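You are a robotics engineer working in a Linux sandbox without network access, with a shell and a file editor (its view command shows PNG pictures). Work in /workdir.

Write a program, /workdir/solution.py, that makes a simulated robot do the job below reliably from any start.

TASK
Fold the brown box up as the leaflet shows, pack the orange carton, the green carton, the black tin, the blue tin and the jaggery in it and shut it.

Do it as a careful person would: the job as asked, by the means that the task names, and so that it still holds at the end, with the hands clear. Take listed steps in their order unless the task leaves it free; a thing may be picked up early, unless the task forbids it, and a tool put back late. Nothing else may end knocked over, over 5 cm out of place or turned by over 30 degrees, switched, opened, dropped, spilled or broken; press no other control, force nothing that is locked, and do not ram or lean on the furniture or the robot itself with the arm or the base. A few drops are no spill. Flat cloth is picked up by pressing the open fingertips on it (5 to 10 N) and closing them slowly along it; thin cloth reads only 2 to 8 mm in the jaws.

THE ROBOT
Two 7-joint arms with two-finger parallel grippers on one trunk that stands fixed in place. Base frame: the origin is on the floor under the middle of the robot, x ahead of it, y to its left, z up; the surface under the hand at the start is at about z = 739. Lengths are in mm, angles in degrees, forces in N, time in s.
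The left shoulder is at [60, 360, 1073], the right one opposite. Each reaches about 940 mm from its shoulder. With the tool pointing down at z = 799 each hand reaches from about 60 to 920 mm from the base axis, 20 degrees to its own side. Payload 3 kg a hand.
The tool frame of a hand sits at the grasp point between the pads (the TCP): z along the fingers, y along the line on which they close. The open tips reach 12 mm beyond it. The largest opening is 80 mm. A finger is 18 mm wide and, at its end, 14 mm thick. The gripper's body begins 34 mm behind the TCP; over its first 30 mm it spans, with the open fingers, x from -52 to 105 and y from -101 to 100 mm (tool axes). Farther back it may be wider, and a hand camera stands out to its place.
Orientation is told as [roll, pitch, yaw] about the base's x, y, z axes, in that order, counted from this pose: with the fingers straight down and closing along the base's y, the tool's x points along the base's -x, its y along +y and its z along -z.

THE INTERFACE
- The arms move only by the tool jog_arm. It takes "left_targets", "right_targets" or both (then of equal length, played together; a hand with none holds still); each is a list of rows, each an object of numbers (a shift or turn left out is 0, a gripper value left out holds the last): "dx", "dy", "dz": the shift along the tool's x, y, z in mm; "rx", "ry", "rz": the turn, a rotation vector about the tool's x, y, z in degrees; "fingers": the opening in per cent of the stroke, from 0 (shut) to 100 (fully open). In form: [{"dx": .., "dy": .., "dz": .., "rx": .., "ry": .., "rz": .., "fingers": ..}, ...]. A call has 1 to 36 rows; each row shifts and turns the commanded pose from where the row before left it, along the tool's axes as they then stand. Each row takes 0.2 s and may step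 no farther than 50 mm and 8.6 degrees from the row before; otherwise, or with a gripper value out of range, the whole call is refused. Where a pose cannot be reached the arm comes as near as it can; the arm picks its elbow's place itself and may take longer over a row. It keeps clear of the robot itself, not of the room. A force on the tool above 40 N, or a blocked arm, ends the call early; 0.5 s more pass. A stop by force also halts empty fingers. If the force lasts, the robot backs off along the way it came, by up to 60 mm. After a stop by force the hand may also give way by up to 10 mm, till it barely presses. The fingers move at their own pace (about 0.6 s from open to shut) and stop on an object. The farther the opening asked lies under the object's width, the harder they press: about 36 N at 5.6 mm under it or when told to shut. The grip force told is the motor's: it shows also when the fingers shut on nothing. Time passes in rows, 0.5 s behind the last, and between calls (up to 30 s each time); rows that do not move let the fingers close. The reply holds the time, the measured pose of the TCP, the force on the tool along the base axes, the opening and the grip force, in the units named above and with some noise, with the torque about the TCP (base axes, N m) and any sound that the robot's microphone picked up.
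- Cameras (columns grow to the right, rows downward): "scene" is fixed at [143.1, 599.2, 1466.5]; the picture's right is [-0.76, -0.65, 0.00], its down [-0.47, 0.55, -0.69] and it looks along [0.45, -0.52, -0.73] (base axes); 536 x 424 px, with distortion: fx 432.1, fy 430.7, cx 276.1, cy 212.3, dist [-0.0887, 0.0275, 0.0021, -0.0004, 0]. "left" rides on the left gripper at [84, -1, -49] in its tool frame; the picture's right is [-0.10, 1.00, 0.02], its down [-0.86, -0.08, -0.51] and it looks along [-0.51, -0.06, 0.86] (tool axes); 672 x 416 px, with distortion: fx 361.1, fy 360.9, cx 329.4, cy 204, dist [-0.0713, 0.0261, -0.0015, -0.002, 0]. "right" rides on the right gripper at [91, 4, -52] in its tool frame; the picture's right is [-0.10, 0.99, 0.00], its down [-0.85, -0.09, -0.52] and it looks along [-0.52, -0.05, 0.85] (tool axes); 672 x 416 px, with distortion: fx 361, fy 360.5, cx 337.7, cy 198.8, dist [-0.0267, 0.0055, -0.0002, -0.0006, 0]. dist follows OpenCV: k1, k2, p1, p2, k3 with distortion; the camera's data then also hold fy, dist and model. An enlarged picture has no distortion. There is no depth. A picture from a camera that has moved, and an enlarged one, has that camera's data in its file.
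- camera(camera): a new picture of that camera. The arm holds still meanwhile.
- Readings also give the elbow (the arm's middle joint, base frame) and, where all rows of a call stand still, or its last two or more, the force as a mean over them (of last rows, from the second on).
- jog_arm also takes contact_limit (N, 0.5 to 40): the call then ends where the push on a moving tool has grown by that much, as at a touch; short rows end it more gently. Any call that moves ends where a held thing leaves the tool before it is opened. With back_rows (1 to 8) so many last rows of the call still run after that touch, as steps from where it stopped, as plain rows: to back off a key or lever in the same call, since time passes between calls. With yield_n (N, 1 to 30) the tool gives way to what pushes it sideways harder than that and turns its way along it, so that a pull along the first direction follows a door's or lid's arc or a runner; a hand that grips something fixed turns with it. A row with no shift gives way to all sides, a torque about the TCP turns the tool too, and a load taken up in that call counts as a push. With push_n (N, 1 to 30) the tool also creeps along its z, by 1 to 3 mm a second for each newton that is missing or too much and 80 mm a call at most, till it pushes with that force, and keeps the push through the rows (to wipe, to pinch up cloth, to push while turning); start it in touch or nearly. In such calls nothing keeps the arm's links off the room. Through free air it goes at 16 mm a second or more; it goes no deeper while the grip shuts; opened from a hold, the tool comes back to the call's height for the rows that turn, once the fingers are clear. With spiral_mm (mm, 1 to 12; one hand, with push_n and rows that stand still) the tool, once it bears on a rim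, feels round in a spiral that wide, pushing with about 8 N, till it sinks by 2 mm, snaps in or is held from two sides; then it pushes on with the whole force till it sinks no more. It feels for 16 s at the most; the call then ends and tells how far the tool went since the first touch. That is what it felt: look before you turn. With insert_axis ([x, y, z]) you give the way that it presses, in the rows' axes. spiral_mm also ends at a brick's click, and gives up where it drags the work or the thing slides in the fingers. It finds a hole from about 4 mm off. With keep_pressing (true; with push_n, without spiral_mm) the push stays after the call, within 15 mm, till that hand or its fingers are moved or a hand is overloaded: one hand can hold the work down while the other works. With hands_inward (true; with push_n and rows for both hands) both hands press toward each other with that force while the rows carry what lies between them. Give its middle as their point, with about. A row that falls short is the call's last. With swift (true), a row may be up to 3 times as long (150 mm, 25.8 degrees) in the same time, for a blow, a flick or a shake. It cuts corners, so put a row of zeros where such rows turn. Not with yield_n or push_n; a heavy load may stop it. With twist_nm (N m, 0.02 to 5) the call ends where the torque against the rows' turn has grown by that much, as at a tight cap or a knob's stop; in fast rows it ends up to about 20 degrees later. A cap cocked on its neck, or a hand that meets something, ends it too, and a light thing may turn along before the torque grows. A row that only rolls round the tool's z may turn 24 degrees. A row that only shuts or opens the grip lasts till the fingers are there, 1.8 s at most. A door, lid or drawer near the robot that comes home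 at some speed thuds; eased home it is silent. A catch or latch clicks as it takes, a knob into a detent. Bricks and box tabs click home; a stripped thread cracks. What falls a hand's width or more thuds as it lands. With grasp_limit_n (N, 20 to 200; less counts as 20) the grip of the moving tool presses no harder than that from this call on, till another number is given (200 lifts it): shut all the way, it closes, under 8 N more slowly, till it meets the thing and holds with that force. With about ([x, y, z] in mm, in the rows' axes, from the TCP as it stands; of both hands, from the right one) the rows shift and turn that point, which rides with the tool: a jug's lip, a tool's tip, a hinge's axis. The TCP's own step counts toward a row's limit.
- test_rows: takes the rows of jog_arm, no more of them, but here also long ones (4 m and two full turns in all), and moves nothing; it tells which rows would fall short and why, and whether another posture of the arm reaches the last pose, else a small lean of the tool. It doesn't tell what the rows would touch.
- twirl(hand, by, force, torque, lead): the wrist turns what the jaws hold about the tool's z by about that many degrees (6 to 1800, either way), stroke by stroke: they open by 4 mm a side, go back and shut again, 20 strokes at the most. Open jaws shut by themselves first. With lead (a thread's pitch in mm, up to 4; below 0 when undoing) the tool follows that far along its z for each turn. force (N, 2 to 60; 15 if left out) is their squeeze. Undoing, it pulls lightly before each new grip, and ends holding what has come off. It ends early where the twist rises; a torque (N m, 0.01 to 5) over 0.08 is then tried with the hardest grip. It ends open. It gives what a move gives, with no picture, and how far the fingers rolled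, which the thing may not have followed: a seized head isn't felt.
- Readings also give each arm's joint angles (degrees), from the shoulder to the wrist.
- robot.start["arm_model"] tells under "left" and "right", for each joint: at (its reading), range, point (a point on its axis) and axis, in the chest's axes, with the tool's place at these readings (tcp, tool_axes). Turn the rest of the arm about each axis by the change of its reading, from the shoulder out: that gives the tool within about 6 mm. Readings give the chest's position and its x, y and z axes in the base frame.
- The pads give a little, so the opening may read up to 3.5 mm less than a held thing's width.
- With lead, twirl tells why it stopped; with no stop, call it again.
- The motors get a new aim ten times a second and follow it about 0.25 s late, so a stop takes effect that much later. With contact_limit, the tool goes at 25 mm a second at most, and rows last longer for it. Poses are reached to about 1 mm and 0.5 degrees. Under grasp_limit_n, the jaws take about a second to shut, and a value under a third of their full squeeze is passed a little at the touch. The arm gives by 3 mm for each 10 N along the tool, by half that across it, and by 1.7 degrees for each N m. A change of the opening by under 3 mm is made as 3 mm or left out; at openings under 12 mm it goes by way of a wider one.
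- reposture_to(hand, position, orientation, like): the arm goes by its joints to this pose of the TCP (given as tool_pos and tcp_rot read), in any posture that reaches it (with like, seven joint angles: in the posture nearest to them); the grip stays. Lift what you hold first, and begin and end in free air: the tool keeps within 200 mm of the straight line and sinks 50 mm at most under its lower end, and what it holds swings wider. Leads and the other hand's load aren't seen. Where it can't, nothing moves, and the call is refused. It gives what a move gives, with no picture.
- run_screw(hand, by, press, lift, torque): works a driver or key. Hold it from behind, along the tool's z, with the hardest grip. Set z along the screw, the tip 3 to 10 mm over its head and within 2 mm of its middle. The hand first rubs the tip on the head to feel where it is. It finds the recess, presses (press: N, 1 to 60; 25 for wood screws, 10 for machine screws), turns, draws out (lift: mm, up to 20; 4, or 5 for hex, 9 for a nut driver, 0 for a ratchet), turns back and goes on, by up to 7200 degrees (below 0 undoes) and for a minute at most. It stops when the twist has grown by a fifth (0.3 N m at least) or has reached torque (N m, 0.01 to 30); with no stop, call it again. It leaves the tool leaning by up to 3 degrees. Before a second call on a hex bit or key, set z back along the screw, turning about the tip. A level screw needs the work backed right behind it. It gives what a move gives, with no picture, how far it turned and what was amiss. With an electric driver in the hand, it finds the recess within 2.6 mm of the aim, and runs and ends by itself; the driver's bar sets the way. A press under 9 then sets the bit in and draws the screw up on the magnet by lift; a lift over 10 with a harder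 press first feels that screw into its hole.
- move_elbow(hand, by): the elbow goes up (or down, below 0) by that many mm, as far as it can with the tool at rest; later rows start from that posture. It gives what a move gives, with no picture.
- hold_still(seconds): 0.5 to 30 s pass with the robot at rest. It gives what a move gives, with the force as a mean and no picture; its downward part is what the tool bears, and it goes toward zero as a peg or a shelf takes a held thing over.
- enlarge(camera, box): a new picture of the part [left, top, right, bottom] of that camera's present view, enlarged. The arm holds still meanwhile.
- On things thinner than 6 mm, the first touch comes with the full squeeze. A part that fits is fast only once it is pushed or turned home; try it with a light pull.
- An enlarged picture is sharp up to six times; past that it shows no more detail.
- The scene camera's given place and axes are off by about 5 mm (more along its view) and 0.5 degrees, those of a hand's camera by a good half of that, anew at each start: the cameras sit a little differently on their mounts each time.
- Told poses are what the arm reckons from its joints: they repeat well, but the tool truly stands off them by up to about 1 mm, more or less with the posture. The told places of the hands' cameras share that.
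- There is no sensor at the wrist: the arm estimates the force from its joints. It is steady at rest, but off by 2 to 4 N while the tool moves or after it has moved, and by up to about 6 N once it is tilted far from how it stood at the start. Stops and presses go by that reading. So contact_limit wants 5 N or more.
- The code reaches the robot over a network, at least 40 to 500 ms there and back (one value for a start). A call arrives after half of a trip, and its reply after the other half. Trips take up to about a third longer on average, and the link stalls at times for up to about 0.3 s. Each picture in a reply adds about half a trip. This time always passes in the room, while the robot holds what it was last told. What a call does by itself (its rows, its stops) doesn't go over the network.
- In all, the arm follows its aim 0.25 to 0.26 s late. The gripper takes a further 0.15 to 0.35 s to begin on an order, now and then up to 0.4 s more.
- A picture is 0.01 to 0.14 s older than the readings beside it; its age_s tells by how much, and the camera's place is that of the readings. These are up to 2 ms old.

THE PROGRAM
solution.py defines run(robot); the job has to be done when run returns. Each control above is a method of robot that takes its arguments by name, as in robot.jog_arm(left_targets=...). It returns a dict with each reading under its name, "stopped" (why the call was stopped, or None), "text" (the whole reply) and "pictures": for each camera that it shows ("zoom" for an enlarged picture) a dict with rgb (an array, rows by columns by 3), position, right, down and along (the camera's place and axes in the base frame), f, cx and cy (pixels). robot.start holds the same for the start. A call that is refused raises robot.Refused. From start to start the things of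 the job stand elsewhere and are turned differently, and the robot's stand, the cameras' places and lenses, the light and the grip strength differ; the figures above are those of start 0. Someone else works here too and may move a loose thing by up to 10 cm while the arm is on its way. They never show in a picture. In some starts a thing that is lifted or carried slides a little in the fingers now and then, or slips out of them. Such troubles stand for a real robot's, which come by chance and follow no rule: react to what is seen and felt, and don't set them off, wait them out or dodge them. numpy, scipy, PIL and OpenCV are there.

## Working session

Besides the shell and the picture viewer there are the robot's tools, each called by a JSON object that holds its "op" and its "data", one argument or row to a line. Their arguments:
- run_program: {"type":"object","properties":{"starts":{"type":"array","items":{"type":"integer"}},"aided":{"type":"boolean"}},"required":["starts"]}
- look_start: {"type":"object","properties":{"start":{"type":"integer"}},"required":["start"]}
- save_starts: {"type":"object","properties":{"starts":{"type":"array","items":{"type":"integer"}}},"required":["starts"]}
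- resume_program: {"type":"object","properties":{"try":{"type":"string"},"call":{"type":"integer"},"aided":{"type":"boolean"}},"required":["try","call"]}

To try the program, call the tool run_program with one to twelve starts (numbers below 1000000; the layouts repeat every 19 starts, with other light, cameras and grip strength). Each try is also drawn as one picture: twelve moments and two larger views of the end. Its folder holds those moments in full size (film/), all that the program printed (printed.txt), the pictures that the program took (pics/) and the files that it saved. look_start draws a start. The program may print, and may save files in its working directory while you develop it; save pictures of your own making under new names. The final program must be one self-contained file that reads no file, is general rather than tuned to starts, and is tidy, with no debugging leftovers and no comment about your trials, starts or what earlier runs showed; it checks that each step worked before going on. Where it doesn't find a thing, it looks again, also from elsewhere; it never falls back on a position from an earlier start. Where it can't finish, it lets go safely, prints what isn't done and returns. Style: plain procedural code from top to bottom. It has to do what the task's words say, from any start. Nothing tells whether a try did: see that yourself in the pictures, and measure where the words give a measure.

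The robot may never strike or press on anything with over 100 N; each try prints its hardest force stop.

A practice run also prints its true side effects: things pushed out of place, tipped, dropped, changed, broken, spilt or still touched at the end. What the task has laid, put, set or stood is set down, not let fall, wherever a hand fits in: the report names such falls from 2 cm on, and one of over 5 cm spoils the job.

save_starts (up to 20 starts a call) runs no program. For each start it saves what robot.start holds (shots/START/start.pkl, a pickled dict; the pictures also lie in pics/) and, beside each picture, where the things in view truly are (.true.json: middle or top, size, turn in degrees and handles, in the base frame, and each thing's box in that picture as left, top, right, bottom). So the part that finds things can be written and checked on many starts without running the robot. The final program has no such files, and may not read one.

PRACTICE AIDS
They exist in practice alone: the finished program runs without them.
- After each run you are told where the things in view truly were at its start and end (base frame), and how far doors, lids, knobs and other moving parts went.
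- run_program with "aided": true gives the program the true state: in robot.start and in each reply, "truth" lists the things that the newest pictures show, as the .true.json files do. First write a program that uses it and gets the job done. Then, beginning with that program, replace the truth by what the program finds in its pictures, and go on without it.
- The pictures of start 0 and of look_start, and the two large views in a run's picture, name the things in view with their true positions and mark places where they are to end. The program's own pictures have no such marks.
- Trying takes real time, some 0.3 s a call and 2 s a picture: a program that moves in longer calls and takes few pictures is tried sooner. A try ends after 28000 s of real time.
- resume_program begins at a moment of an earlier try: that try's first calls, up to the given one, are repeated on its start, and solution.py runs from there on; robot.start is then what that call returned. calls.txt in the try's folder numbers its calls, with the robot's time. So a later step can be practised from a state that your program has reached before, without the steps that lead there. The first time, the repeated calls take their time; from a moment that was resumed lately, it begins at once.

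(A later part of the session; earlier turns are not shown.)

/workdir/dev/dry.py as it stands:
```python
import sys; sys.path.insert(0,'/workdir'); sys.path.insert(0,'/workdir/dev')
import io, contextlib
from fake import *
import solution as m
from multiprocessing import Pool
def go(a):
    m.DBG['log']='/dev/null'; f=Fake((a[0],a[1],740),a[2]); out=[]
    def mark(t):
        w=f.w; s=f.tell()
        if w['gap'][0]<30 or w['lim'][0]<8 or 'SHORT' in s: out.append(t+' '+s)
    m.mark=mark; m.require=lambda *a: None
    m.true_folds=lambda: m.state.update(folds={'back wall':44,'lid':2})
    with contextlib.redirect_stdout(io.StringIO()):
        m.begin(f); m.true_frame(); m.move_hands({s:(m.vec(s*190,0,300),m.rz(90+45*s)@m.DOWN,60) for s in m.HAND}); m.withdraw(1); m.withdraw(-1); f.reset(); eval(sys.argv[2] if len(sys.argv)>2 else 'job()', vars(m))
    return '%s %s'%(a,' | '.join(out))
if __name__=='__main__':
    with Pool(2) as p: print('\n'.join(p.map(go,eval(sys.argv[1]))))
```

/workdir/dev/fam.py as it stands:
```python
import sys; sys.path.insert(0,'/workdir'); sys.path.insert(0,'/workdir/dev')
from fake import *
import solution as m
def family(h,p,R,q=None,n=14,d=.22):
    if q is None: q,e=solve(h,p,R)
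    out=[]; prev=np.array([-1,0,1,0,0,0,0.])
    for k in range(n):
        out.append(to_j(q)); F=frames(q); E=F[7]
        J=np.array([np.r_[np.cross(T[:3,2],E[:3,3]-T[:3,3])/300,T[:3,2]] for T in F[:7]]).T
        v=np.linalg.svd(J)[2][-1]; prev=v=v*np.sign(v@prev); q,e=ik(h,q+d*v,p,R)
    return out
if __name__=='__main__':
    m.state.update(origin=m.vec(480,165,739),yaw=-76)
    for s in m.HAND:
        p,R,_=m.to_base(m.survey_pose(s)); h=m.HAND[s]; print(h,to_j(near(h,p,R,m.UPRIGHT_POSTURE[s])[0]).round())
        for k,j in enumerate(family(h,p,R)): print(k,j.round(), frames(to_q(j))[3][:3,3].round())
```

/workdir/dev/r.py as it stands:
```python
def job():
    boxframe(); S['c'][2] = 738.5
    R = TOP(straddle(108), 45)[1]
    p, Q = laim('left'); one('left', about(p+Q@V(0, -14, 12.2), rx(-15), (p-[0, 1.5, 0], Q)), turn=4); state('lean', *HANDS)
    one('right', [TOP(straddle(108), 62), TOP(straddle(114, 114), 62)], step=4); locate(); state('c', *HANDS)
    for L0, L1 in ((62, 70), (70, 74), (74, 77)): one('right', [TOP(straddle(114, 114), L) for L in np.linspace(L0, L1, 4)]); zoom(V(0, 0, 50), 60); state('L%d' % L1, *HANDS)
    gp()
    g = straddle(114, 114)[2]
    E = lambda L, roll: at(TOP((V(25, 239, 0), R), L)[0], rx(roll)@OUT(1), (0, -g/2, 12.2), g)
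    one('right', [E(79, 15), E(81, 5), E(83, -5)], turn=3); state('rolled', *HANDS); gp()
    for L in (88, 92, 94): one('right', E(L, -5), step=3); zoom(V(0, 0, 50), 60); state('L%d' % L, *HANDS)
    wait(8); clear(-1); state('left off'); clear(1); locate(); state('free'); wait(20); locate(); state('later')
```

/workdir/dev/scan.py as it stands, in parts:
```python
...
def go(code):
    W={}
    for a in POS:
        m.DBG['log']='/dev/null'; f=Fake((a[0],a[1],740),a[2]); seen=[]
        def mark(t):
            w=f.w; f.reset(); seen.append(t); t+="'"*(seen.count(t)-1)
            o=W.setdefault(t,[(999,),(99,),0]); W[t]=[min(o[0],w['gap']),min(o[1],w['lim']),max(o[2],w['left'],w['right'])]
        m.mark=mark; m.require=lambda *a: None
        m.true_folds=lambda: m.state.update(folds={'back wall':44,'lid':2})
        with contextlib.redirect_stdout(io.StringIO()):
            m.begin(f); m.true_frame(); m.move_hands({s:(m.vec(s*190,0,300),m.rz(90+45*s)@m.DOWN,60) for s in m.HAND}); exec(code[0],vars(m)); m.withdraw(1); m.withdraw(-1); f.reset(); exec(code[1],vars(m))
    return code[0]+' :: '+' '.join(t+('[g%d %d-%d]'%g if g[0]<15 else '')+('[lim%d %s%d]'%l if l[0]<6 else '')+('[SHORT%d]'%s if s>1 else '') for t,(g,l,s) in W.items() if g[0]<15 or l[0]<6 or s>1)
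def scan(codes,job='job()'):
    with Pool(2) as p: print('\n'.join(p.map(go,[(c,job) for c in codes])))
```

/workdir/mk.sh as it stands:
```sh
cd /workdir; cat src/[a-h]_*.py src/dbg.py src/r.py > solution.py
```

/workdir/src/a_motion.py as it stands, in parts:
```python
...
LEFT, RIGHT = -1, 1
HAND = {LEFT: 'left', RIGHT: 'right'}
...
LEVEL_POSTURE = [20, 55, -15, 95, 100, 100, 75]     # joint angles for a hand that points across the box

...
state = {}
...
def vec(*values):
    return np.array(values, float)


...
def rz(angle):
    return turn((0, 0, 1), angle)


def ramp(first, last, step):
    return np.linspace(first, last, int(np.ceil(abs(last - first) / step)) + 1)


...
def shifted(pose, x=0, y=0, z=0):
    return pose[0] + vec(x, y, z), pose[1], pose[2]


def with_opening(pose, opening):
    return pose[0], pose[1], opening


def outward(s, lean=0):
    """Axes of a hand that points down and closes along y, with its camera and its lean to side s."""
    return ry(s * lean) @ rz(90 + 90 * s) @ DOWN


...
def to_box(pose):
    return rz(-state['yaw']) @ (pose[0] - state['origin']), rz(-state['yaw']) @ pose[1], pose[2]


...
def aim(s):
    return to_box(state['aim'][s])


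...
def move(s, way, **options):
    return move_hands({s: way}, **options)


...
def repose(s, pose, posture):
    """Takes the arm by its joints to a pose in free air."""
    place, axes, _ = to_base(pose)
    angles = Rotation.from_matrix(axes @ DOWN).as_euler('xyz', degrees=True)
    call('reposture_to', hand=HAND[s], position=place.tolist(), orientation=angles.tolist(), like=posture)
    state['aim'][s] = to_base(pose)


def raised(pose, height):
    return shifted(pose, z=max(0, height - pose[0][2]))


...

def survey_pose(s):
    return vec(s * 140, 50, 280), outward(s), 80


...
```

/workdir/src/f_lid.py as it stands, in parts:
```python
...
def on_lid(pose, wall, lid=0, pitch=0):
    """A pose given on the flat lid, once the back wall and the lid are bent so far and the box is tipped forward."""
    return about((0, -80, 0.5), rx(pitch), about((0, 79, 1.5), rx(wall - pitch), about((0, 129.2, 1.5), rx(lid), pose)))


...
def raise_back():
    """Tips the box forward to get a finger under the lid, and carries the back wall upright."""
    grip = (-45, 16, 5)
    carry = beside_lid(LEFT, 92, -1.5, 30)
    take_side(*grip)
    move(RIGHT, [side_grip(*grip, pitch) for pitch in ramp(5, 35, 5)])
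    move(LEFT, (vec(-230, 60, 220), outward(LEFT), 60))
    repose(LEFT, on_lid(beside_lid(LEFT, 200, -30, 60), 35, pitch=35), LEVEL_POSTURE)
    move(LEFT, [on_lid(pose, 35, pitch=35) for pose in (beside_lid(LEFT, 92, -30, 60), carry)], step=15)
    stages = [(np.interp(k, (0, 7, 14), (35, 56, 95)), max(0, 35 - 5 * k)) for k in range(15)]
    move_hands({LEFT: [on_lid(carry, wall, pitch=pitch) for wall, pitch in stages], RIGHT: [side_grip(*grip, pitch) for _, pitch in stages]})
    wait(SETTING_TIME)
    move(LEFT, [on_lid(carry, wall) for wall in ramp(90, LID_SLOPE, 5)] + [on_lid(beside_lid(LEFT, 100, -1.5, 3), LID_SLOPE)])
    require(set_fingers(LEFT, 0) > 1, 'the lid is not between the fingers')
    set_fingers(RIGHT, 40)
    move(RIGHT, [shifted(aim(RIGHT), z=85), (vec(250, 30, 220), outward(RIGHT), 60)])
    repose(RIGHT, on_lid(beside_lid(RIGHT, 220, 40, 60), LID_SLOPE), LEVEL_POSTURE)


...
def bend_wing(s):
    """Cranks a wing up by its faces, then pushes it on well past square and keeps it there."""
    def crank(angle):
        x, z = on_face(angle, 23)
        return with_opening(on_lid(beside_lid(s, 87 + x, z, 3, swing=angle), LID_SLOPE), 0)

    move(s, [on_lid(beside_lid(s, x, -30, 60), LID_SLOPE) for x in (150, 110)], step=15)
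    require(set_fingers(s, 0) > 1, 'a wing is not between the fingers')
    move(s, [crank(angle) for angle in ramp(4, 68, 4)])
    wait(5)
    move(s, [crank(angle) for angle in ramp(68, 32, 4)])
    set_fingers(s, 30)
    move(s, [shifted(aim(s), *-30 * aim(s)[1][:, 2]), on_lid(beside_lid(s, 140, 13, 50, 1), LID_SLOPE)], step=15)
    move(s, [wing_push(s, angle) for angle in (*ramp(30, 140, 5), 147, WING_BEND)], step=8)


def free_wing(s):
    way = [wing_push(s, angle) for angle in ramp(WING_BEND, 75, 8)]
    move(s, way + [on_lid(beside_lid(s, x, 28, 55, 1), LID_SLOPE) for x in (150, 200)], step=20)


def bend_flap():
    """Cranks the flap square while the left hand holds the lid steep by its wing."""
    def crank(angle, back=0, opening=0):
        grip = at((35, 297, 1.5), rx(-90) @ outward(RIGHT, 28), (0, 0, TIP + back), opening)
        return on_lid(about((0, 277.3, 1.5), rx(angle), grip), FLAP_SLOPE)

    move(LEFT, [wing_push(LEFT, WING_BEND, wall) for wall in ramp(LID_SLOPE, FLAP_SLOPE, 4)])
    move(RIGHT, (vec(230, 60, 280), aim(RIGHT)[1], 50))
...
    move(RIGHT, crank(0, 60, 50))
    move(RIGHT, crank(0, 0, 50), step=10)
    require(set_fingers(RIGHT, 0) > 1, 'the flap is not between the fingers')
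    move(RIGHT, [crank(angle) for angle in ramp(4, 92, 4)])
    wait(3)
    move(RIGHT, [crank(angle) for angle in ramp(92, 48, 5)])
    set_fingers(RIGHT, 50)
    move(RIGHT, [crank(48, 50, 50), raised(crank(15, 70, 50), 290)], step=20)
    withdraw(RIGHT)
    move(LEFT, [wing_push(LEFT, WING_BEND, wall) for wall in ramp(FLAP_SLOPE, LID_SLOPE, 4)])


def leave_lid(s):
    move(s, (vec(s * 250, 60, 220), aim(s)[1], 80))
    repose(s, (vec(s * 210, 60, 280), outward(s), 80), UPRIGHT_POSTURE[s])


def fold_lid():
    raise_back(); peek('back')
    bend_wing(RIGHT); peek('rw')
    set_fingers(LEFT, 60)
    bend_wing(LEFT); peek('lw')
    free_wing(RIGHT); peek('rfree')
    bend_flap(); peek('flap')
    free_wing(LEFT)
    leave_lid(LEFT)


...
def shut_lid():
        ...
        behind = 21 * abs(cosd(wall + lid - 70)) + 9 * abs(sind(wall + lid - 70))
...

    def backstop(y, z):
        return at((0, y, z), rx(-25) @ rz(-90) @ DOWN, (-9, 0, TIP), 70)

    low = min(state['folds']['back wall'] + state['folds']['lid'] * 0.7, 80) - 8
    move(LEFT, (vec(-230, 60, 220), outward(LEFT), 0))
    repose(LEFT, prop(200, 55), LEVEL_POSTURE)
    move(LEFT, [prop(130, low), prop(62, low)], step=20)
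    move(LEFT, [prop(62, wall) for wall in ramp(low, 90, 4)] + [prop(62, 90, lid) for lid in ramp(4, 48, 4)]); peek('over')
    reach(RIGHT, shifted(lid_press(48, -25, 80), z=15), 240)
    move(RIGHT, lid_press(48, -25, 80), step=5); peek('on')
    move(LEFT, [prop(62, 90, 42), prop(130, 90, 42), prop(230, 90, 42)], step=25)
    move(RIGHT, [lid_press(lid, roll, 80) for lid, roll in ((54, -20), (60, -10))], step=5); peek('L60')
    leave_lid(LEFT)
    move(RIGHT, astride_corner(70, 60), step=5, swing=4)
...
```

```bash
cd /workdir && python - <<'E'
s=open('src/a_motion.py').read()
s=s[:s.index('def survey_pose')]+'''def take_posture(s, posture=None):
    """Takes a hand beside the box, pointing down, and swings its elbow outward."""
    beside = to_box((vec(520, state['origin'][1] - s * 240, state['origin'][2] + 170), rz(-80) @ outward(s), 80))
    move(s, (beside[0], aim(s)[1], 80) if aim(s)[1][2, 2] > -0.5 else beside)
    repose(s, beside, posture or UPRIGHT_POSTURE[s])


def withdraw(s):
    """Lifts a hand out of the work and takes it to where its camera overlooks the box."""
    here, lookout = with_opening(aim(s), None), (vec(s * 140, 50, 280), outward(s), 80)
    if here[0][2] < 270:
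        move(s, [shifted(here, z=10), shifted(here, z=25), raised(shifted(here, z=25), 130)])
        take_posture(s)
    move(s, [raised(aim(s), 240), lookout])


'''
open('src/a_motion.py','w').write(s)
s=open('src/f_lid.py').read()
s=s.replace("""    move(RIGHT, (vec(230, 60, 280), aim(RIGHT)[1], 50))
    repose(RIGHT, (vec(170, 60, 310), outward(RIGHT), 50), UPRIGHT_POSTURE[RIGHT])
    move(RIGHT, crank(0, 60, 50))
""","""    take_posture(RIGHT, FLAP_POSTURE)
    move(RIGHT, [raised(aim(RIGHT), 290), crank(0, 60, 50)])
""")
s=s[:s.index('def leave_lid')]+s[s.index('def fold_lid'):]
s=s.replace("    free_wing(LEFT)\n    leave_lid(LEFT)\n","    free_wing(LEFT)\n").replace("leave_lid(LEFT)","take_posture(LEFT, STOP_POSTURE)")
s=s.replace("LEVEL_POSTURE)\n    move(LEFT, [on_lid(pose","LEVEL_POSTURE[LEFT])\n    move(LEFT, [on_lid(pose").replace("LID_SLOPE), LEVEL_POSTURE)","LID_SLOPE), LEVEL_POSTURE[RIGHT])").replace("55), LEVEL_POSTURE)","55), LEVEL_POSTURE[LEFT])")
s=s.replace("outward(RIGHT, 28)","outward(RIGHT, FLAP_LEAN)").replace("ramp(4, 68, 4)","ramp(4, WING_CRANK, 4)").replace("ramp(68, 32, 4)","ramp(WING_CRANK, 30, 4)")
open('src/f_lid.py','w').write(s)
s=open('src/a_motion.py').read()
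s=s.replace("LEVEL_POSTURE = [20, 55, -15, 95, 100, 100, 75] ","FLAP_POSTURE = STOP_POSTURE = None; FLAP_LEAN = 28; WING_CRANK = 68\nLEVEL_POSTURE = {LEFT: [20, 55, -15, 95, 100, 100, 75], RIGHT: [20, 55, -15, 95, 100, 100, 75]} ")
open('src/a_motion.py','w').write(s)
E
sh mk.sh; sed -i 's/m.withdraw(1); m.withdraw(-1)/m.take_posture(1); m.take_posture(-1); m.withdraw(1); m.withdraw(-1)/' dev/scan.py dev/dry.py
cat > /tmp/s.py <<'E'
import sys; sys.path.insert(0,'/workdir/dev')
from scan import *
m.state.update(origin=m.vec(480,165,739),yaw=-76)
F={s:family(m.HAND[s],m.vec(520,165-s*240,909),m.rz(-80)@m.outward(s)) for s in m.HAND}
scan(['']+['UPRIGHT_POSTURE={-1:%s,1:%s}'%(F[-1][i].round().astype(int).tolist(),F[1][j].round().astype(int).tolist()) for i,j in ((7,3),(9,3),(11,3),(13,3),(9,6),(11,6),(11,8))])
E
OMP_NUM_THREADS=1 python /tmp/s.py
```

```text
 :: fe[g-9 5-7] front[g-1 5-6] lbe[g11 5-7] rw[lim0 r5] lw[lim0 l5][SHORT20] flap[lim0 r6][SHORT177] stop[g-17 5-7] c[g-14 5-7] L70[g4 5-7] shut[g-1 5-6]
UPRIGHT_POSTURE={-1:[-66, 3, 60, 144, -4, 34, -83],1:[-19, 20, 51, 128, -23, 42, -52]} :: fe[g-7 5-7] rw[lim0 r5] lw[lim0 l5][SHORT20] flap[lim0 r6][SHORT178] stop[g-15 5-7] c[g-12 5-7] L70[g6 5-7] shut[g2 8-8]
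UPRIGHT_POSTURE={-1:[-83, 6, 76, 144, -10, 35, -78],1:[-19, 20, 51, 128, -23, 42, -52]} :: side[g5 5-6] fe[g-86 5-6] front[g-27 5-6] rbe[g4 5-6] lbe[g-50 5-6] rw[lim0 r5] lw[lim0 l5][SHORT20] flap[lim0 r6][SHORT178] stop[g-13 5-7] c[g-10 5-7] L70[g8 5-7] shut[g2 8-8]
UPRIGHT_POSTURE={-1:[-91, 15, 83, 143, -25, 37, -67],1:[-19, 20, 51, 128, -23, 42, -52]} :: cr[lim1 l3] side[g9 5-6] fe[g-86 5-6] front[g-27 5-6] rbe[g4 5-6] lbe[g-46 5-6] rw[lim0 r5] lw[lim0 l5][SHORT20] flap[lim0 r6][SHORT178] stop[g-11 5-7] c[g-8 5-7] L70[g9 5-7] shut[g2 8-8]
UPRIGHT_POSTURE={-1:[-93, 28, 85, 142, -42, 44, -56],1:[-19, 20, 51, 128, -23, 42, -52]} :: fe[g-5 5-8] rw[lim0 r5] lw[lim0 l5][SHORT20] flap[lim0 r6][SHORT178] stop[g-9 5-7] c[g-6 5-7] L70[g11 5-7] shut[g2 8-8]
UPRIGHT_POSTURE={-1:[-83, 6, 76, 144, -10, 35, -78],1:[-35, 33, 69, 126, -43, 49, -39]} :: side[g5 5-6] fe[g-86 5-6] front[g-27 5-6] rbe[g4 5-6] lbe[g-50 5-6] rw[lim0 r5] lw[lim0 l5][SHORT20] flap[lim-2 r4][SHORT382] lid[lim0 r6][SHORT387] over[lim0 r6] on[lim0 r6][SHORT499] L60[lim0 r6][SHORT436] stop[g-69 5-8][lim0 r6][SHORT341] c[g-71 5-8][lim0 r6][SHORT299] L70[g-47 5-8][lim0 r6][SHORT166] L73[g-4 5-5][lim0 r6][SHORT86] L76[g7 5-5][lim0 r6][SHORT63] shut[g-63 5-8][lim0 r6][SHORT283] end[g-64 5-8][lim0 r5][SHORT310]
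UPRIGHT_POSTURE={-1:[-91, 15, 83, 143, -25, 37, -67],1:[-35, 33, 69, 126, -43, 49, -39]} :: cr[lim1 l3] side[g9 5-6] fe[g-86 5-6] front[g-27 5-6] rbe[g4 5-6] lbe[g-46 5-6] rw[lim0 r5] lw[lim0 l5][SHORT20] flap[lim-2 r4][SHORT382] lid[lim0 r6][SHORT387] over[lim0 r6] on[lim0 r6][SHORT499] L60[lim0 r6][SHORT436] stop[g-73 5-8][lim0 r6][SHORT341] c[g-70 5-8][lim0 r6][SHORT299] L70[g-50 5-8][lim0 r6][SHORT166] L73[g-1 5-5][lim0 r6][SHORT86] L76[g9 5-5][lim0 r6][SHORT63] shut[g-65 5-7][lim0 r6][SHORT283] end[g-66 5-8][lim0 r5][SHORT310]
UPRIGHT_POSTURE={-1:[-91, 15, 83, 143, -25, 37, -67],1:[-41, 47, 77, 125, -56, 59, -31]} :: cr[lim1 l3] side[g9 5-6] fe[g-86 5-6] front[g-27 5-6] rbe[g4 5-6] lbe[g-46 5-6] rw[lim0 r5] lw[lim0 l5][SHORT20] flap[lim0 r5][SHORT40] stop[g-11 5-7] c[g-8 5-7] L70[g9 5-7] shut[g2 8-8]
```

```bash
cd /workdir; ls; ls src dev; cat mk.sh; wc -l src/*.py
```

```text
dev
mk.sh
mont.py
pics
runs
shots
solution.py
src
start0
dev:
dry.py
e1.py
e10.py
e11.py
e12.py
e13.py
e14.py
e15.py
e16.py
e2.py
e3.py
e4.py
e5.py
e6.py
e7.py
e8.py
e9.py
f1.py
fake.py
fam.py
kin.py
layout.py
lib0.py
lib1.py
logs.py
r.py
scan.py
top.py
vis0.py

src:
a_motion.py
dbg.py
e_tray.py
f_lid.py
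r.py
cd /workdir; cat src/[a-h]_*.py src/dbg.py src/r.py > solution.py
  224 src/a_motion.py
   44 src/dbg.py
  138 src/e_tray.py
  137 src/f_lid.py
   30 src/r.py
  573 total
```

```bash
cd /workdir; cat src/a_motion.py
```

```text
"""Folds the mailer box in the leaflet's order, packs the five things into it and shuts it.

Places are in mm in the box's frame: the origin lies on the table under the middle of the box's floor,
x points to its right side, y toward the lid, z up. s is -1 for the left and +1 for the right hand or side.
A pose is (position, axes, opening); an opening of None leaves the fingers as they are.
"""
import re

import cv2
import numpy as np
from scipy import ndimage
from scipy.optimize import least_squares
from scipy.spatial.transform import Rotation

LEFT, RIGHT = -1, 1
HAND = {LEFT: 'left', RIGHT: 'right'}
DOWN = np.diag([-1.0, 1.0, -1.0])
TIP = 12.2                                          # the fingertips' reach beyond the TCP
UPRIGHT_POSTURE = {LEFT: [-30, 30, 55, 135, -30, 30, -55], RIGHT: [-30, 30, 55, 135, -30, 30, -55]}  # joint angles that keep the elbows apart
FLAP_POSTURE = STOP_POSTURE = None; FLAP_LEAN = 28; WING_CRANK = 68
LEVEL_POSTURE = {LEFT: [20, 55, -15, 95, 100, 100, 75], RIGHT: [20, 55, -15, 95, 100, 100, 75]}     # joint angles for a hand that points across the box

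SETTING_TIME = 8                                    # how long a crease is held bent, so that it takes a set
LID_SLOPE, FLAP_SLOPE = 55, 76                      # how steep the lid stands while its wings and its flap are bent
WING_BEND = 156

state = {}


# ---------------------------------------------------------------- geometry

def vec(*values):
    return np.array(values, float)


def sind(angle):
    return np.sin(np.radians(angle))


def cosd(angle):
    return np.cos(np.radians(angle))


def turn(axis, angle):
    return cv2.Rodrigues(vec(*axis) * np.radians(angle))[0]


def rx(angle):
    return turn((1, 0, 0), angle)


def ry(angle):
    return turn((0, 1, 0), angle)


def rz(angle):
    return turn((0, 0, 1), angle)


def ramp(first, last, step):
    return np.linspace(first, last, int(np.ceil(abs(last - first) / step)) + 1)


def at(place, axes, point=(0, 0, 0), opening=None):
    """The pose that puts a point of the tool at a place."""
    return vec(*place) - axes @ vec(*point), axes, opening


def about(pivot, rotation, pose):
    return vec(*pivot) + rotation @ (pose[0] - vec(*pivot)), rotation @ pose[1], pose[2]


def shifted(pose, x=0, y=0, z=0):
    return pose[0] + vec(x, y, z), pose[1], pose[2]


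def with_opening(pose, opening):
    return pose[0], pose[1], opening


def outward(s, lean=0):
    """Axes of a hand that points down and closes along y, with its camera and its lean to side s."""
    return ry(s * lean) @ rz(90 + 90 * s) @ DOWN


def on_face(angle, radius):
    """Along and across the flat card: a point on the outer face of a panel that is bent by angle."""
    return radius * cosd(angle) + 1.5 * sind(angle), radius * sind(angle) - 1.5 * cosd(angle)


def to_base(pose):
    return state['origin'] + rz(state['yaw']) @ pose[0], rz(state['yaw']) @ pose[1], pose[2]


def to_box(pose):
    return rz(-state['yaw']) @ (pose[0] - state['origin']), rz(-state['yaw']) @ pose[1], pose[2]


# ---------------------------------------------------------------- motion

def require(condition, trouble):
    if not condition:
        raise RuntimeError(trouble)


def call(control, **arguments):
    reply = getattr(state['robot'], control)(**arguments)
    if 'left_tool_pos' in reply:
        state['reply'] = reply
    state['clicks'] += sum(line.count('click') for line in reply['text'].split('\n') if line.startswith('heard'))
    return reply


def reading(s, name):
    return np.array(state['reply'][HAND[s] + '_' + name], float)


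def measured(s):
    axes = Rotation.from_euler('xyz', reading(s, 'tcp_rot'), degrees=True).as_matrix() @ DOWN
    return to_box((reading(s, 'tool_pos'), axes, None))


def aim(s):
    return to_box(state['aim'][s])


def cut_up(ways, step, swing):
    """Cuts the ways of the hands into equally many short steps."""
    steps, now = {s: [] for s in ways}, {s: aim(s) for s in ways}
    for k in range(max(map(len, ways.values()))):
        goal = {s: way[min(k, len(way) - 1)] for s, way in ways.items()}
        shift = {s: goal[s][0] - now[s][0] for s in ways}
        spin = {s: Rotation.from_matrix(now[s][1].T @ goal[s][1]).as_rotvec(degrees=True) for s in ways}
        count = 1 + int(max(max(np.linalg.norm(shift[s]) / step, np.linalg.norm(spin[s]) / swing) for s in ways) * 0.999)
        for s in ways:
            steps[s] += [(now[s][0] + shift[s] * part, now[s][1] @ turn(spin[s], part), goal[s][2])
                         for part in np.arange(1, count + 1) / count]
        now = goal
    return steps


def as_rows(start, steps):
    rows = []
    for (place, axes, _), (next_place, next_axes, opening) in zip([start] + steps, steps):
        change = np.r_[axes.T @ (next_place - place), Rotation.from_matrix(axes.T @ next_axes).as_rotvec(degrees=True)]
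        rows.append(dict(zip(('dx', 'dy', 'dz', 'rx', 'ry', 'rz'), change.tolist())))
        if opening is not None:
            rows[-1]['fingers'] = float(np.clip(opening / 0.8, 0, 100))
    return rows


def move_hands(ways, step=40, swing=8, **options):
    """Moves the hands along their ways. Returns False where a touch that was asked for ended the move."""
    ways = {s: way if isinstance(way, list) else [way] for s, way in ways.items()}
    while all(ways.values()):
        ways, done = cut_up(ways, step, swing), 36
        reply = call('jog_arm', **{HAND[s] + '_targets': as_rows(aim(s), ways[s][:done]) for s in ways}, **options)
        for s in ways:
            state['aim'][s] = to_base(ways[s][:done][-1])
        trouble = reply['stopped'] or ('a pose was out of reach' if 'out of reach' in reply['text'] else None)
        if trouble:
            # A stop makes both hands give way, so the hand at rest is sent back to its place too.
            count = max(map(len, ways.values()))
            for s in HAND:
                ways.setdefault(s, [with_opening(aim(s), None)] * count)
                state['aim'][s] = to_base(measured(s))
            if 'left the tool' in trouble:
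                done = int(re.search(r'row (\d+)', trouble + ' row 36').group(1))
                done = min(done, count) - 1
            elif reply['stopped'] and 'contact_limit' in options:
                return False
            else:
                raise RuntimeError(trouble)
        ways = {s: way[done:] for s, way in ways.items()}
    return True


def move(s, way, **options):
    return move_hands({s: way}, **options)


def set_fingers(s, opening, **options):
    move(s, with_opening(aim(s), opening), **options)
    return float(reading(s, 'opening'))


def wait(seconds):
    call('hold_still', seconds=seconds)


def repose(s, pose, posture):
    """Takes the arm by its joints to a pose in free air."""
    place, axes, _ = to_base(pose)
    angles = Rotation.from_matrix(axes @ DOWN).as_euler('xyz', degrees=True)
    call('reposture_to', hand=HAND[s], position=place.tolist(), orientation=angles.tolist(), like=posture)
    state['aim'][s] = to_base(pose)


def raised(pose, height):
    return shifted(pose, z=max(0, height - pose[0][2]))


def reach(s, pose, height=110):
    """Goes up, across at a safe height and slowly down to a pose."""
    move(s, [raised(with_opening(aim(s), None), height), raised(pose, height)])
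    move(s, pose, step=15)


def take_posture(s, posture=None):
    """Takes a hand beside the box, pointing down, and swings its elbow outward."""
    beside = to_box((vec(520, state['origin'][1] - s * 240, state['origin'][2] + 170), rz(-80) @ outward(s), 80))
    move(s, (beside[0], aim(s)[1], 80) if aim(s)[1][2, 2] > -0.5 else beside)
    repose(s, beside, posture or UPRIGHT_POSTURE[s])


def withdraw(s):
    """Lifts a hand out of the work and takes it to where its camera overlooks the box."""
    here, lookout = with_opening(aim(s), None), (vec(s * 140, 50, 280), outward(s), 80)
    if here[0][2] < 270:
        move(s, [shifted(here, z=10), shifted(here, z=25), raised(shifted(here, z=25), 130)])
        take_posture(s)
    move(s, [raised(aim(s), 240), lookout])
```

```bash
cd /workdir; cat src/e_tray.py src/f_lid.py
```

```text
# ---------------------------------------------------------------- folding the tray

def heel(s, x, y, z, lean, opening=60):
    """The outer edge of the fingertips at a place on side s."""
    return at((s * x, y, z), outward(s, lean), (9, 0, TIP), opening)


def toe(s, x, y, z, lean, up=0):
    """The inner flank of the fingers, so far up from their tips, at a place on side s."""
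    return at((s * x, y, z), outward(s, lean), (-9, 0, TIP - up), 60)


def hold_down(s, x, y, lean=15):
    reach(s, heel(s, x, y, 12, lean, 75))
    move(s, heel(s, x, y, -2.5, lean, 75), step=3)


def crease_right_side():
    """Holds the right side down and lifts the blank by its left edge, so that the right side stays a little raised."""
    def edge(angle, radius, z=0):
        return at((91.5 - radius * cosd(angle), 15, z + radius * sind(angle)), ry(-2.5) @ rz(90) @ DOWN, (0, 35, TIP), 70)

    hold_down(RIGHT, 118, 15)
    reach(LEFT, edge(0, 243, 15))
    move(LEFT, [edge(0, 243, 5), edge(0, 239), edge(0, 234), edge(0, 227)])
    move(LEFT, [edge(angle, 227) for angle in ramp(1, 36, 1)])
    wait(5)
    move(LEFT, [edge(angle, 227) for angle in ramp(35, 10, 2)] + [edge(10, 245)])


def crease_left_side():
    """Holds the left side down and lifts the blank by its raised right edge."""
    def edge(angle):
        return toe(RIGHT, 228 * cosd(angle) - 91.5, 15, 228 * sind(angle), min(3 + 3 * angle, 34 - 0.4 * angle), min(5 + angle, 12))

    hold_down(LEFT, 118, 15)
    reach(RIGHT, heel(RIGHT, 175, 15, 1.5, 12))
    move(RIGHT, [edge(angle) for angle in (3, 4, 6, 8, *ramp(10, 50, 4))], step=12)
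    wait(5)
    move(RIGHT, [edge(angle) for angle in ramp(50, 10, 4)] + [heel(RIGHT, 190, 15, 30, 20)])


def fold_side(s, extra):
    """Bends a side well past upright, so that it springs back to upright."""
    def push(angle):
        up = min(13, 6.5 + angle / 10)
        radius, up, lead = (50.2, up, 2) if angle < 65 else (50.2 - up, 0, 0)
        x, z = on_face(angle, radius)
        return toe(s, 91.5 + x - lead, 0, 1.5 + z, np.interp(angle, (15, 28, 90, 140), (12, 25, 25, 15)), up)

    hold_down(-s, 45, 10 - 10 * s)
    reach(s, heel(s, 175, 0, 1.5, 12))
    move(s, [push(angle) for angle in ramp(15, 160 + extra, 5)], step=8)
    wait(SETTING_TIME)
    move(s, [push(angle) for angle in ramp(160, 70, 10)] + [heel(s, 150, 0, 40, 20)])


def fold_ear(hand, s, end, extra):
    """Sweeps an ear inward with shut fingers. end is -1 at the front and +1 at the back."""
    corners = np.array([(x, k * y, z) for x in (-9, 9) for k in (-1, 1) for y, z in ((14, TIP), (19, -10))])

    def push(angle):
        along, normal = vec(-s * sind(angle), end * cosd(angle), 0), vec(s * cosd(angle), end * sind(angle), 0)
        axes = ry(s * np.interp(angle, (60, 120), (14, 0))) @ rx(np.interp(angle, (0, 60, 90, 120), (0, 10, 10, 0)) * (end < 0)) @ outward(hand)
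        body = corners @ axes.T
        place = (vec(s * 91.5, end * 75.8, np.interp(angle, (0, 90, 130), (7, 8, 12)) - body[:, 2].min())
                 + (np.interp(angle, (20, 90), (52, 42)) - TIP * axes[:, 2] @ along) * along + (1.5 - (body @ normal).min()) * normal)
        return place, axes, 0

    last = 155 + extra
    reach(hand, push(-55))
    move(hand, [push(angle) for angle in ramp(-45, last, 7)])
    wait(SETTING_TIME)
    move(hand, [push(angle) for angle in ramp(last, 70, 12)] + [shifted(push(70), z=50)])


def side_grip(y, z, roll, pitch=0, opening=0):
    """The right hand on the right side wall, with the box tipped forward by pitch."""
    return about((0, -80, 0.5), rx(pitch), at((91.5, y, z), rx(roll) @ rz(-90) @ DOWN, (0, 0, TIP), opening))


def take_side(*grip):
    reach(RIGHT, side_grip(*grip, opening=40))
    require(set_fingers(RIGHT, 0) > 1, 'the side wall is not between the fingers')


def crease_front():
    """Tips the box forward over the front crease, so that the front wall stays a little raised."""
    grip = (-42, 9, 0)
    take_side(*grip)
    move(RIGHT, [side_grip(*grip, pitch) for pitch in ramp(6, 42, 6)])
    wait(5)
    move(RIGHT, [side_grip(*grip, pitch) for pitch in ramp(42, 0, 7)])
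    set_fingers(RIGHT, 40)


def raise_front():
    """Lifts the front wall upright and bends its upper half inward."""
    def push(y, z, roll, up=0):
        return at((53, y, z), rx(roll) @ outward(RIGHT), (0, 25, TIP - up), 50)

    def lift(angle):
        radius = np.interp(angle, (40, 70), (103, 106))
        return push(-79 - radius * cosd(angle) - 1.5 * sind(angle), radius * sind(angle),
                    np.interp(angle, (50, 90), (18, 5)), np.clip((radius * sind(angle) - 6) / 0.95, 0, 15))

    def bend(angle):
        return push(-80.5 + 38 * sind(angle), 52 + 36 * cosd(angle), 5)

    reach(RIGHT, push(-205, 6, 18))
    move(RIGHT, [lift(angle) for angle in ramp(10, 90, 4)] + [bend(angle) for angle in ramp(10, 90, 10)], step=8)
    wait(3)
    move(RIGHT, [bend(angle) for angle in ramp(80, 30, 10)] + [push(-110, 80, 5), push(-125, 75, 5), push(-125, 115, 5)])


def roll_front():
    """Rolls the inner wall down over the ears and presses its tabs into their slots."""
    def inner_finger(y, z, opening):
        return at((51, y, z), outward(RIGHT), (0, -opening / 2, TIP), opening)

    def roll(angle):
        y, z = on_face(angle, np.interp(angle, (0, 66), (32, 46)))
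        return inner_finger(y - 72.5, 51.3 - z, y + 9)

    def astride(z, opening):
        return at((51, -75.7, z), outward(RIGHT), (0, 0, TIP), opening)

    reach(RIGHT, inner_finger(-150, 62, 50), 125)
    move(RIGHT, [inner_finger(y, z, 50) for y, z in ((-110, 64), (-80, 66), (-60, 64), (-42, 54))]
         + [roll(angle) for angle in ramp(0, 30, 5)], step=5)
    withdraw(LEFT)
    move(RIGHT, [roll(angle) for angle in ramp(30, 66, 4)] + [inner_finger(gap - 80.5, 9.5, gap) for gap in ramp(25, 10, 3)])
    set_fingers(RIGHT, 0, grasp_limit_n=20)
    move(RIGHT, astride(1, 0), step=2)
    set_fingers(RIGHT, 16, grasp_limit_n=200)
    move(RIGHT, [astride(15, 16), astride(25, 30)], step=4)


# ---------------------------------------------------------------- folding the lid

def on_lid(pose, wall, lid=0, pitch=0):
    """A pose given on the flat lid, once the back wall and the lid are bent so far and the box is tipped forward."""
    return about((0, -80, 0.5), rx(pitch), about((0, 79, 1.5), rx(wall - pitch), about((0, 129.2, 1.5), rx(lid), pose)))


def beside_lid(s, x, z, opening, pad=-1, swing=0):
    """A hand that points across the flat lid, with the tip of its lower (-1) or upper (+1) pad at x and z over the card."""
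    axes = ry(-s * swing) @ np.array([[0, 1, 0], [0, 0, -s], [-s, 0, 0]], float).T
    return at((s * x, 227, 1.5 + z), axes, (0, -s * pad * opening / 2, TIP), opening)


def raise_back():
    """Tips the box forward to get a finger under the lid, and carries the back wall upright."""
    grip = (-45, 16, 5)
    carry = beside_lid(LEFT, 92, -1.5, 30)
    take_side(*grip)
    move(RIGHT, [side_grip(*grip, pitch) for pitch in ramp(5, 35, 5)])
    move(LEFT, (vec(-230, 60, 220), outward(LEFT), 60))
    repose(LEFT, on_lid(beside_lid(LEFT, 200, -30, 60), 35, pitch=35), LEVEL_POSTURE[LEFT])
    move(LEFT, [on_lid(pose, 35, pitch=35) for pose in (beside_lid(LEFT, 92, -30, 60), carry)], step=15)
    stages = [(np.interp(k, (0, 7, 14), (35, 56, 95)), max(0, 35 - 5 * k)) for k in range(15)]
    move_hands({LEFT: [on_lid(carry, wall, pitch=pitch) for wall, pitch in stages], RIGHT: [side_grip(*grip, pitch) for _, pitch in stages]})
    wait(SETTING_TIME)
    move(LEFT, [on_lid(carry, wall) for wall in ramp(90, LID_SLOPE, 5)] + [on_lid(beside_lid(LEFT, 100, -1.5, 3), LID_SLOPE)])
    require(set_fingers(LEFT, 0) > 1, 'the lid is not between the fingers')
    set_fingers(RIGHT, 40)
    move(RIGHT, [shifted(aim(RIGHT), z=85), (vec(250, 30, 220), outward(RIGHT), 60)])
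    repose(RIGHT, on_lid(beside_lid(RIGHT, 220, 40, 60), LID_SLOPE), LEVEL_POSTURE[RIGHT])


def wing_push(s, angle, wall=LID_SLOPE):
    """The upper finger on the outside of a wing; past square, the lower finger backs the lid."""
    if angle < 90:
        return on_lid(beside_lid(s, 87 + on_face(angle, 41)[0], 41 * sind(angle) - 8, 50, 1), wall)
    x, z = on_face(angle, 33)
    return on_lid(beside_lid(s, 87 + x, z, z + np.interp(angle, (95, 115), (17, 2)), 1), wall)


def bend_wing(s):
    """Cranks a wing up by its faces, then pushes it on well past square and keeps it there."""
    def crank(angle):
        x, z = on_face(angle, 23)
        return with_opening(on_lid(beside_lid(s, 87 + x, z, 3, swing=angle), LID_SLOPE), 0)

    move(s, [on_lid(beside_lid(s, x, -30, 60), LID_SLOPE) for x in (150, 110)], step=15)
    require(set_fingers(s, 0) > 1, 'a wing is not between the fingers')
    move(s, [crank(angle) for angle in ramp(4, WING_CRANK, 4)])
    wait(5)
    move(s, [crank(angle) for angle in ramp(WING_CRANK, 30, 4)])
    set_fingers(s, 30)
    move(s, [shifted(aim(s), *-30 * aim(s)[1][:, 2]), on_lid(beside_lid(s, 140, 13, 50, 1), LID_SLOPE)], step=15)
    move(s, [wing_push(s, angle) for angle in (*ramp(30, 140, 5), 147, WING_BEND)], step=8)


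def free_wing(s):
    way = [wing_push(s, angle) for angle in ramp(WING_BEND, 75, 8)]
    move(s, way + [on_lid(beside_lid(s, x, 28, 55, 1), LID_SLOPE) for x in (150, 200)], step=20)


def bend_flap():
    """Cranks the flap square while the left hand holds the lid steep by its wing."""
    def crank(angle, back=0, opening=0):
        grip = at((35, 297, 1.5), rx(-90) @ outward(RIGHT, FLAP_LEAN), (0, 0, TIP + back), opening)
        return on_lid(about((0, 277.3, 1.5), rx(angle), grip), FLAP_SLOPE)

    move(LEFT, [wing_push(LEFT, WING_BEND, wall) for wall in ramp(LID_SLOPE, FLAP_SLOPE, 4)])
    take_posture(RIGHT, FLAP_POSTURE)
    move(RIGHT, [raised(aim(RIGHT), 290), crank(0, 60, 50)])
    move(RIGHT, crank(0, 0, 50), step=10)
    require(set_fingers(RIGHT, 0) > 1, 'the flap is not between the fingers')
    move(RIGHT, [crank(angle) for angle in ramp(4, 92, 4)])
    wait(3)
    move(RIGHT, [crank(angle) for angle in ramp(92, 48, 5)])
    set_fingers(RIGHT, 50)
    move(RIGHT, [crank(48, 50, 50), raised(crank(15, 70, 50), 290)], step=20)
    withdraw(RIGHT)
    move(LEFT, [wing_push(LEFT, WING_BEND, wall) for wall in ramp(FLAP_SLOPE, LID_SLOPE, 4)])


def fold_lid():
    raise_back(); peek('back')
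    bend_wing(RIGHT); peek('rw')
    set_fingers(LEFT, 60)
    bend_wing(LEFT); peek('lw')
    free_wing(RIGHT); peek('rfree')
    bend_flap(); peek('flap')
    free_wing(LEFT)


# ---------------------------------------------------------------- shutting

def astride_corner(flap, lid):
    """The right hand with one fingertip on the lid and the other on the flap."""
    y, z = on_face(flap, 24)
    rear, front = vec(10, 239, 0), vec(10, 277.3 + y, 1.5 + z)
    opening = np.linalg.norm(front - rear)
    axes = rx(np.degrees(np.arctan2(front[2], front[1] - rear[1])) - 180) @ outward(RIGHT)
    return on_lid(at(rear, axes, (0, -opening / 2, TIP), opening), 90, lid)


def lid_press(lid, roll, opening):
    """The rear fingertip of the right hand on the lid."""
    return at(on_lid((vec(10, 239, 0), DOWN, None), 90, lid)[0], rx(roll) @ outward(RIGHT), (0, -opening / 2, TIP), opening)


def shut_lid():
    def prop(x, wall, lid=0):
        behind = 21 * abs(cosd(wall + lid - 70)) + 9 * abs(sind(wall + lid - 70))
        return at(on_lid((vec(-x, 250, -behind), DOWN, None), wall, lid)[0], on_lid(beside_lid(LEFT, 0, 0, 0), 70)[1], (0, 0, TIP), 0)

    def backstop(y, z):
        return at((0, y, z), rx(-25) @ rz(-90) @ DOWN, (-9, 0, TIP), 70)

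    low = min(state['folds']['back wall'] + state['folds']['lid'] * 0.7, 80) - 8
    move(LEFT, (vec(-230, 60, 220), outward(LEFT), 0))
    repose(LEFT, prop(200, 55), LEVEL_POSTURE[LEFT])
    move(LEFT, [prop(130, low), prop(62, low)], step=20)
    move(LEFT, [prop(62, wall) for wall in ramp(low, 90, 4)] + [prop(62, 90, lid) for lid in ramp(4, 48, 4)]); peek('over')
    reach(RIGHT, shifted(lid_press(48, -25, 80), z=15), 240)
    move(RIGHT, lid_press(48, -25, 80), step=5); peek('on')
    move(LEFT, [prop(62, 90, 42), prop(130, 90, 42), prop(230, 90, 42)], step=25)
    move(RIGHT, [lid_press(lid, roll, 80) for lid, roll in ((54, -20), (60, -10))], step=5); peek('L60')
    take_posture(LEFT, STOP_POSTURE)
    move(RIGHT, astride_corner(70, 60), step=5, swing=4)
    move(LEFT, shifted(backstop(130, 200), x=-150))
    reach(LEFT, backstop(110, 45), 130)
    move(LEFT, backstop(78.5, 45), step=6); peek('stop')
    move(RIGHT, [astride_corner(flap, 62) for flap in ramp(80, 118, 8)], step=5, swing=4); peek('c')
    for l in (70, 73, 76): move(RIGHT, astride_corner(118, l), step=4); peek('L%d' % l)
    opening = aim(RIGHT)[2]
    move(RIGHT, [lid_press(lid, roll, opening) for lid, roll in ((78, 15), (80, 5), (82, 0), (89.5, -3))], step=3, swing=3); peek('shut')
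    wait(SETTING_TIME)
    move(LEFT, [backstop(110, 50), backstop(130, 130), shifted(backstop(130, 200), x=-150)])
```

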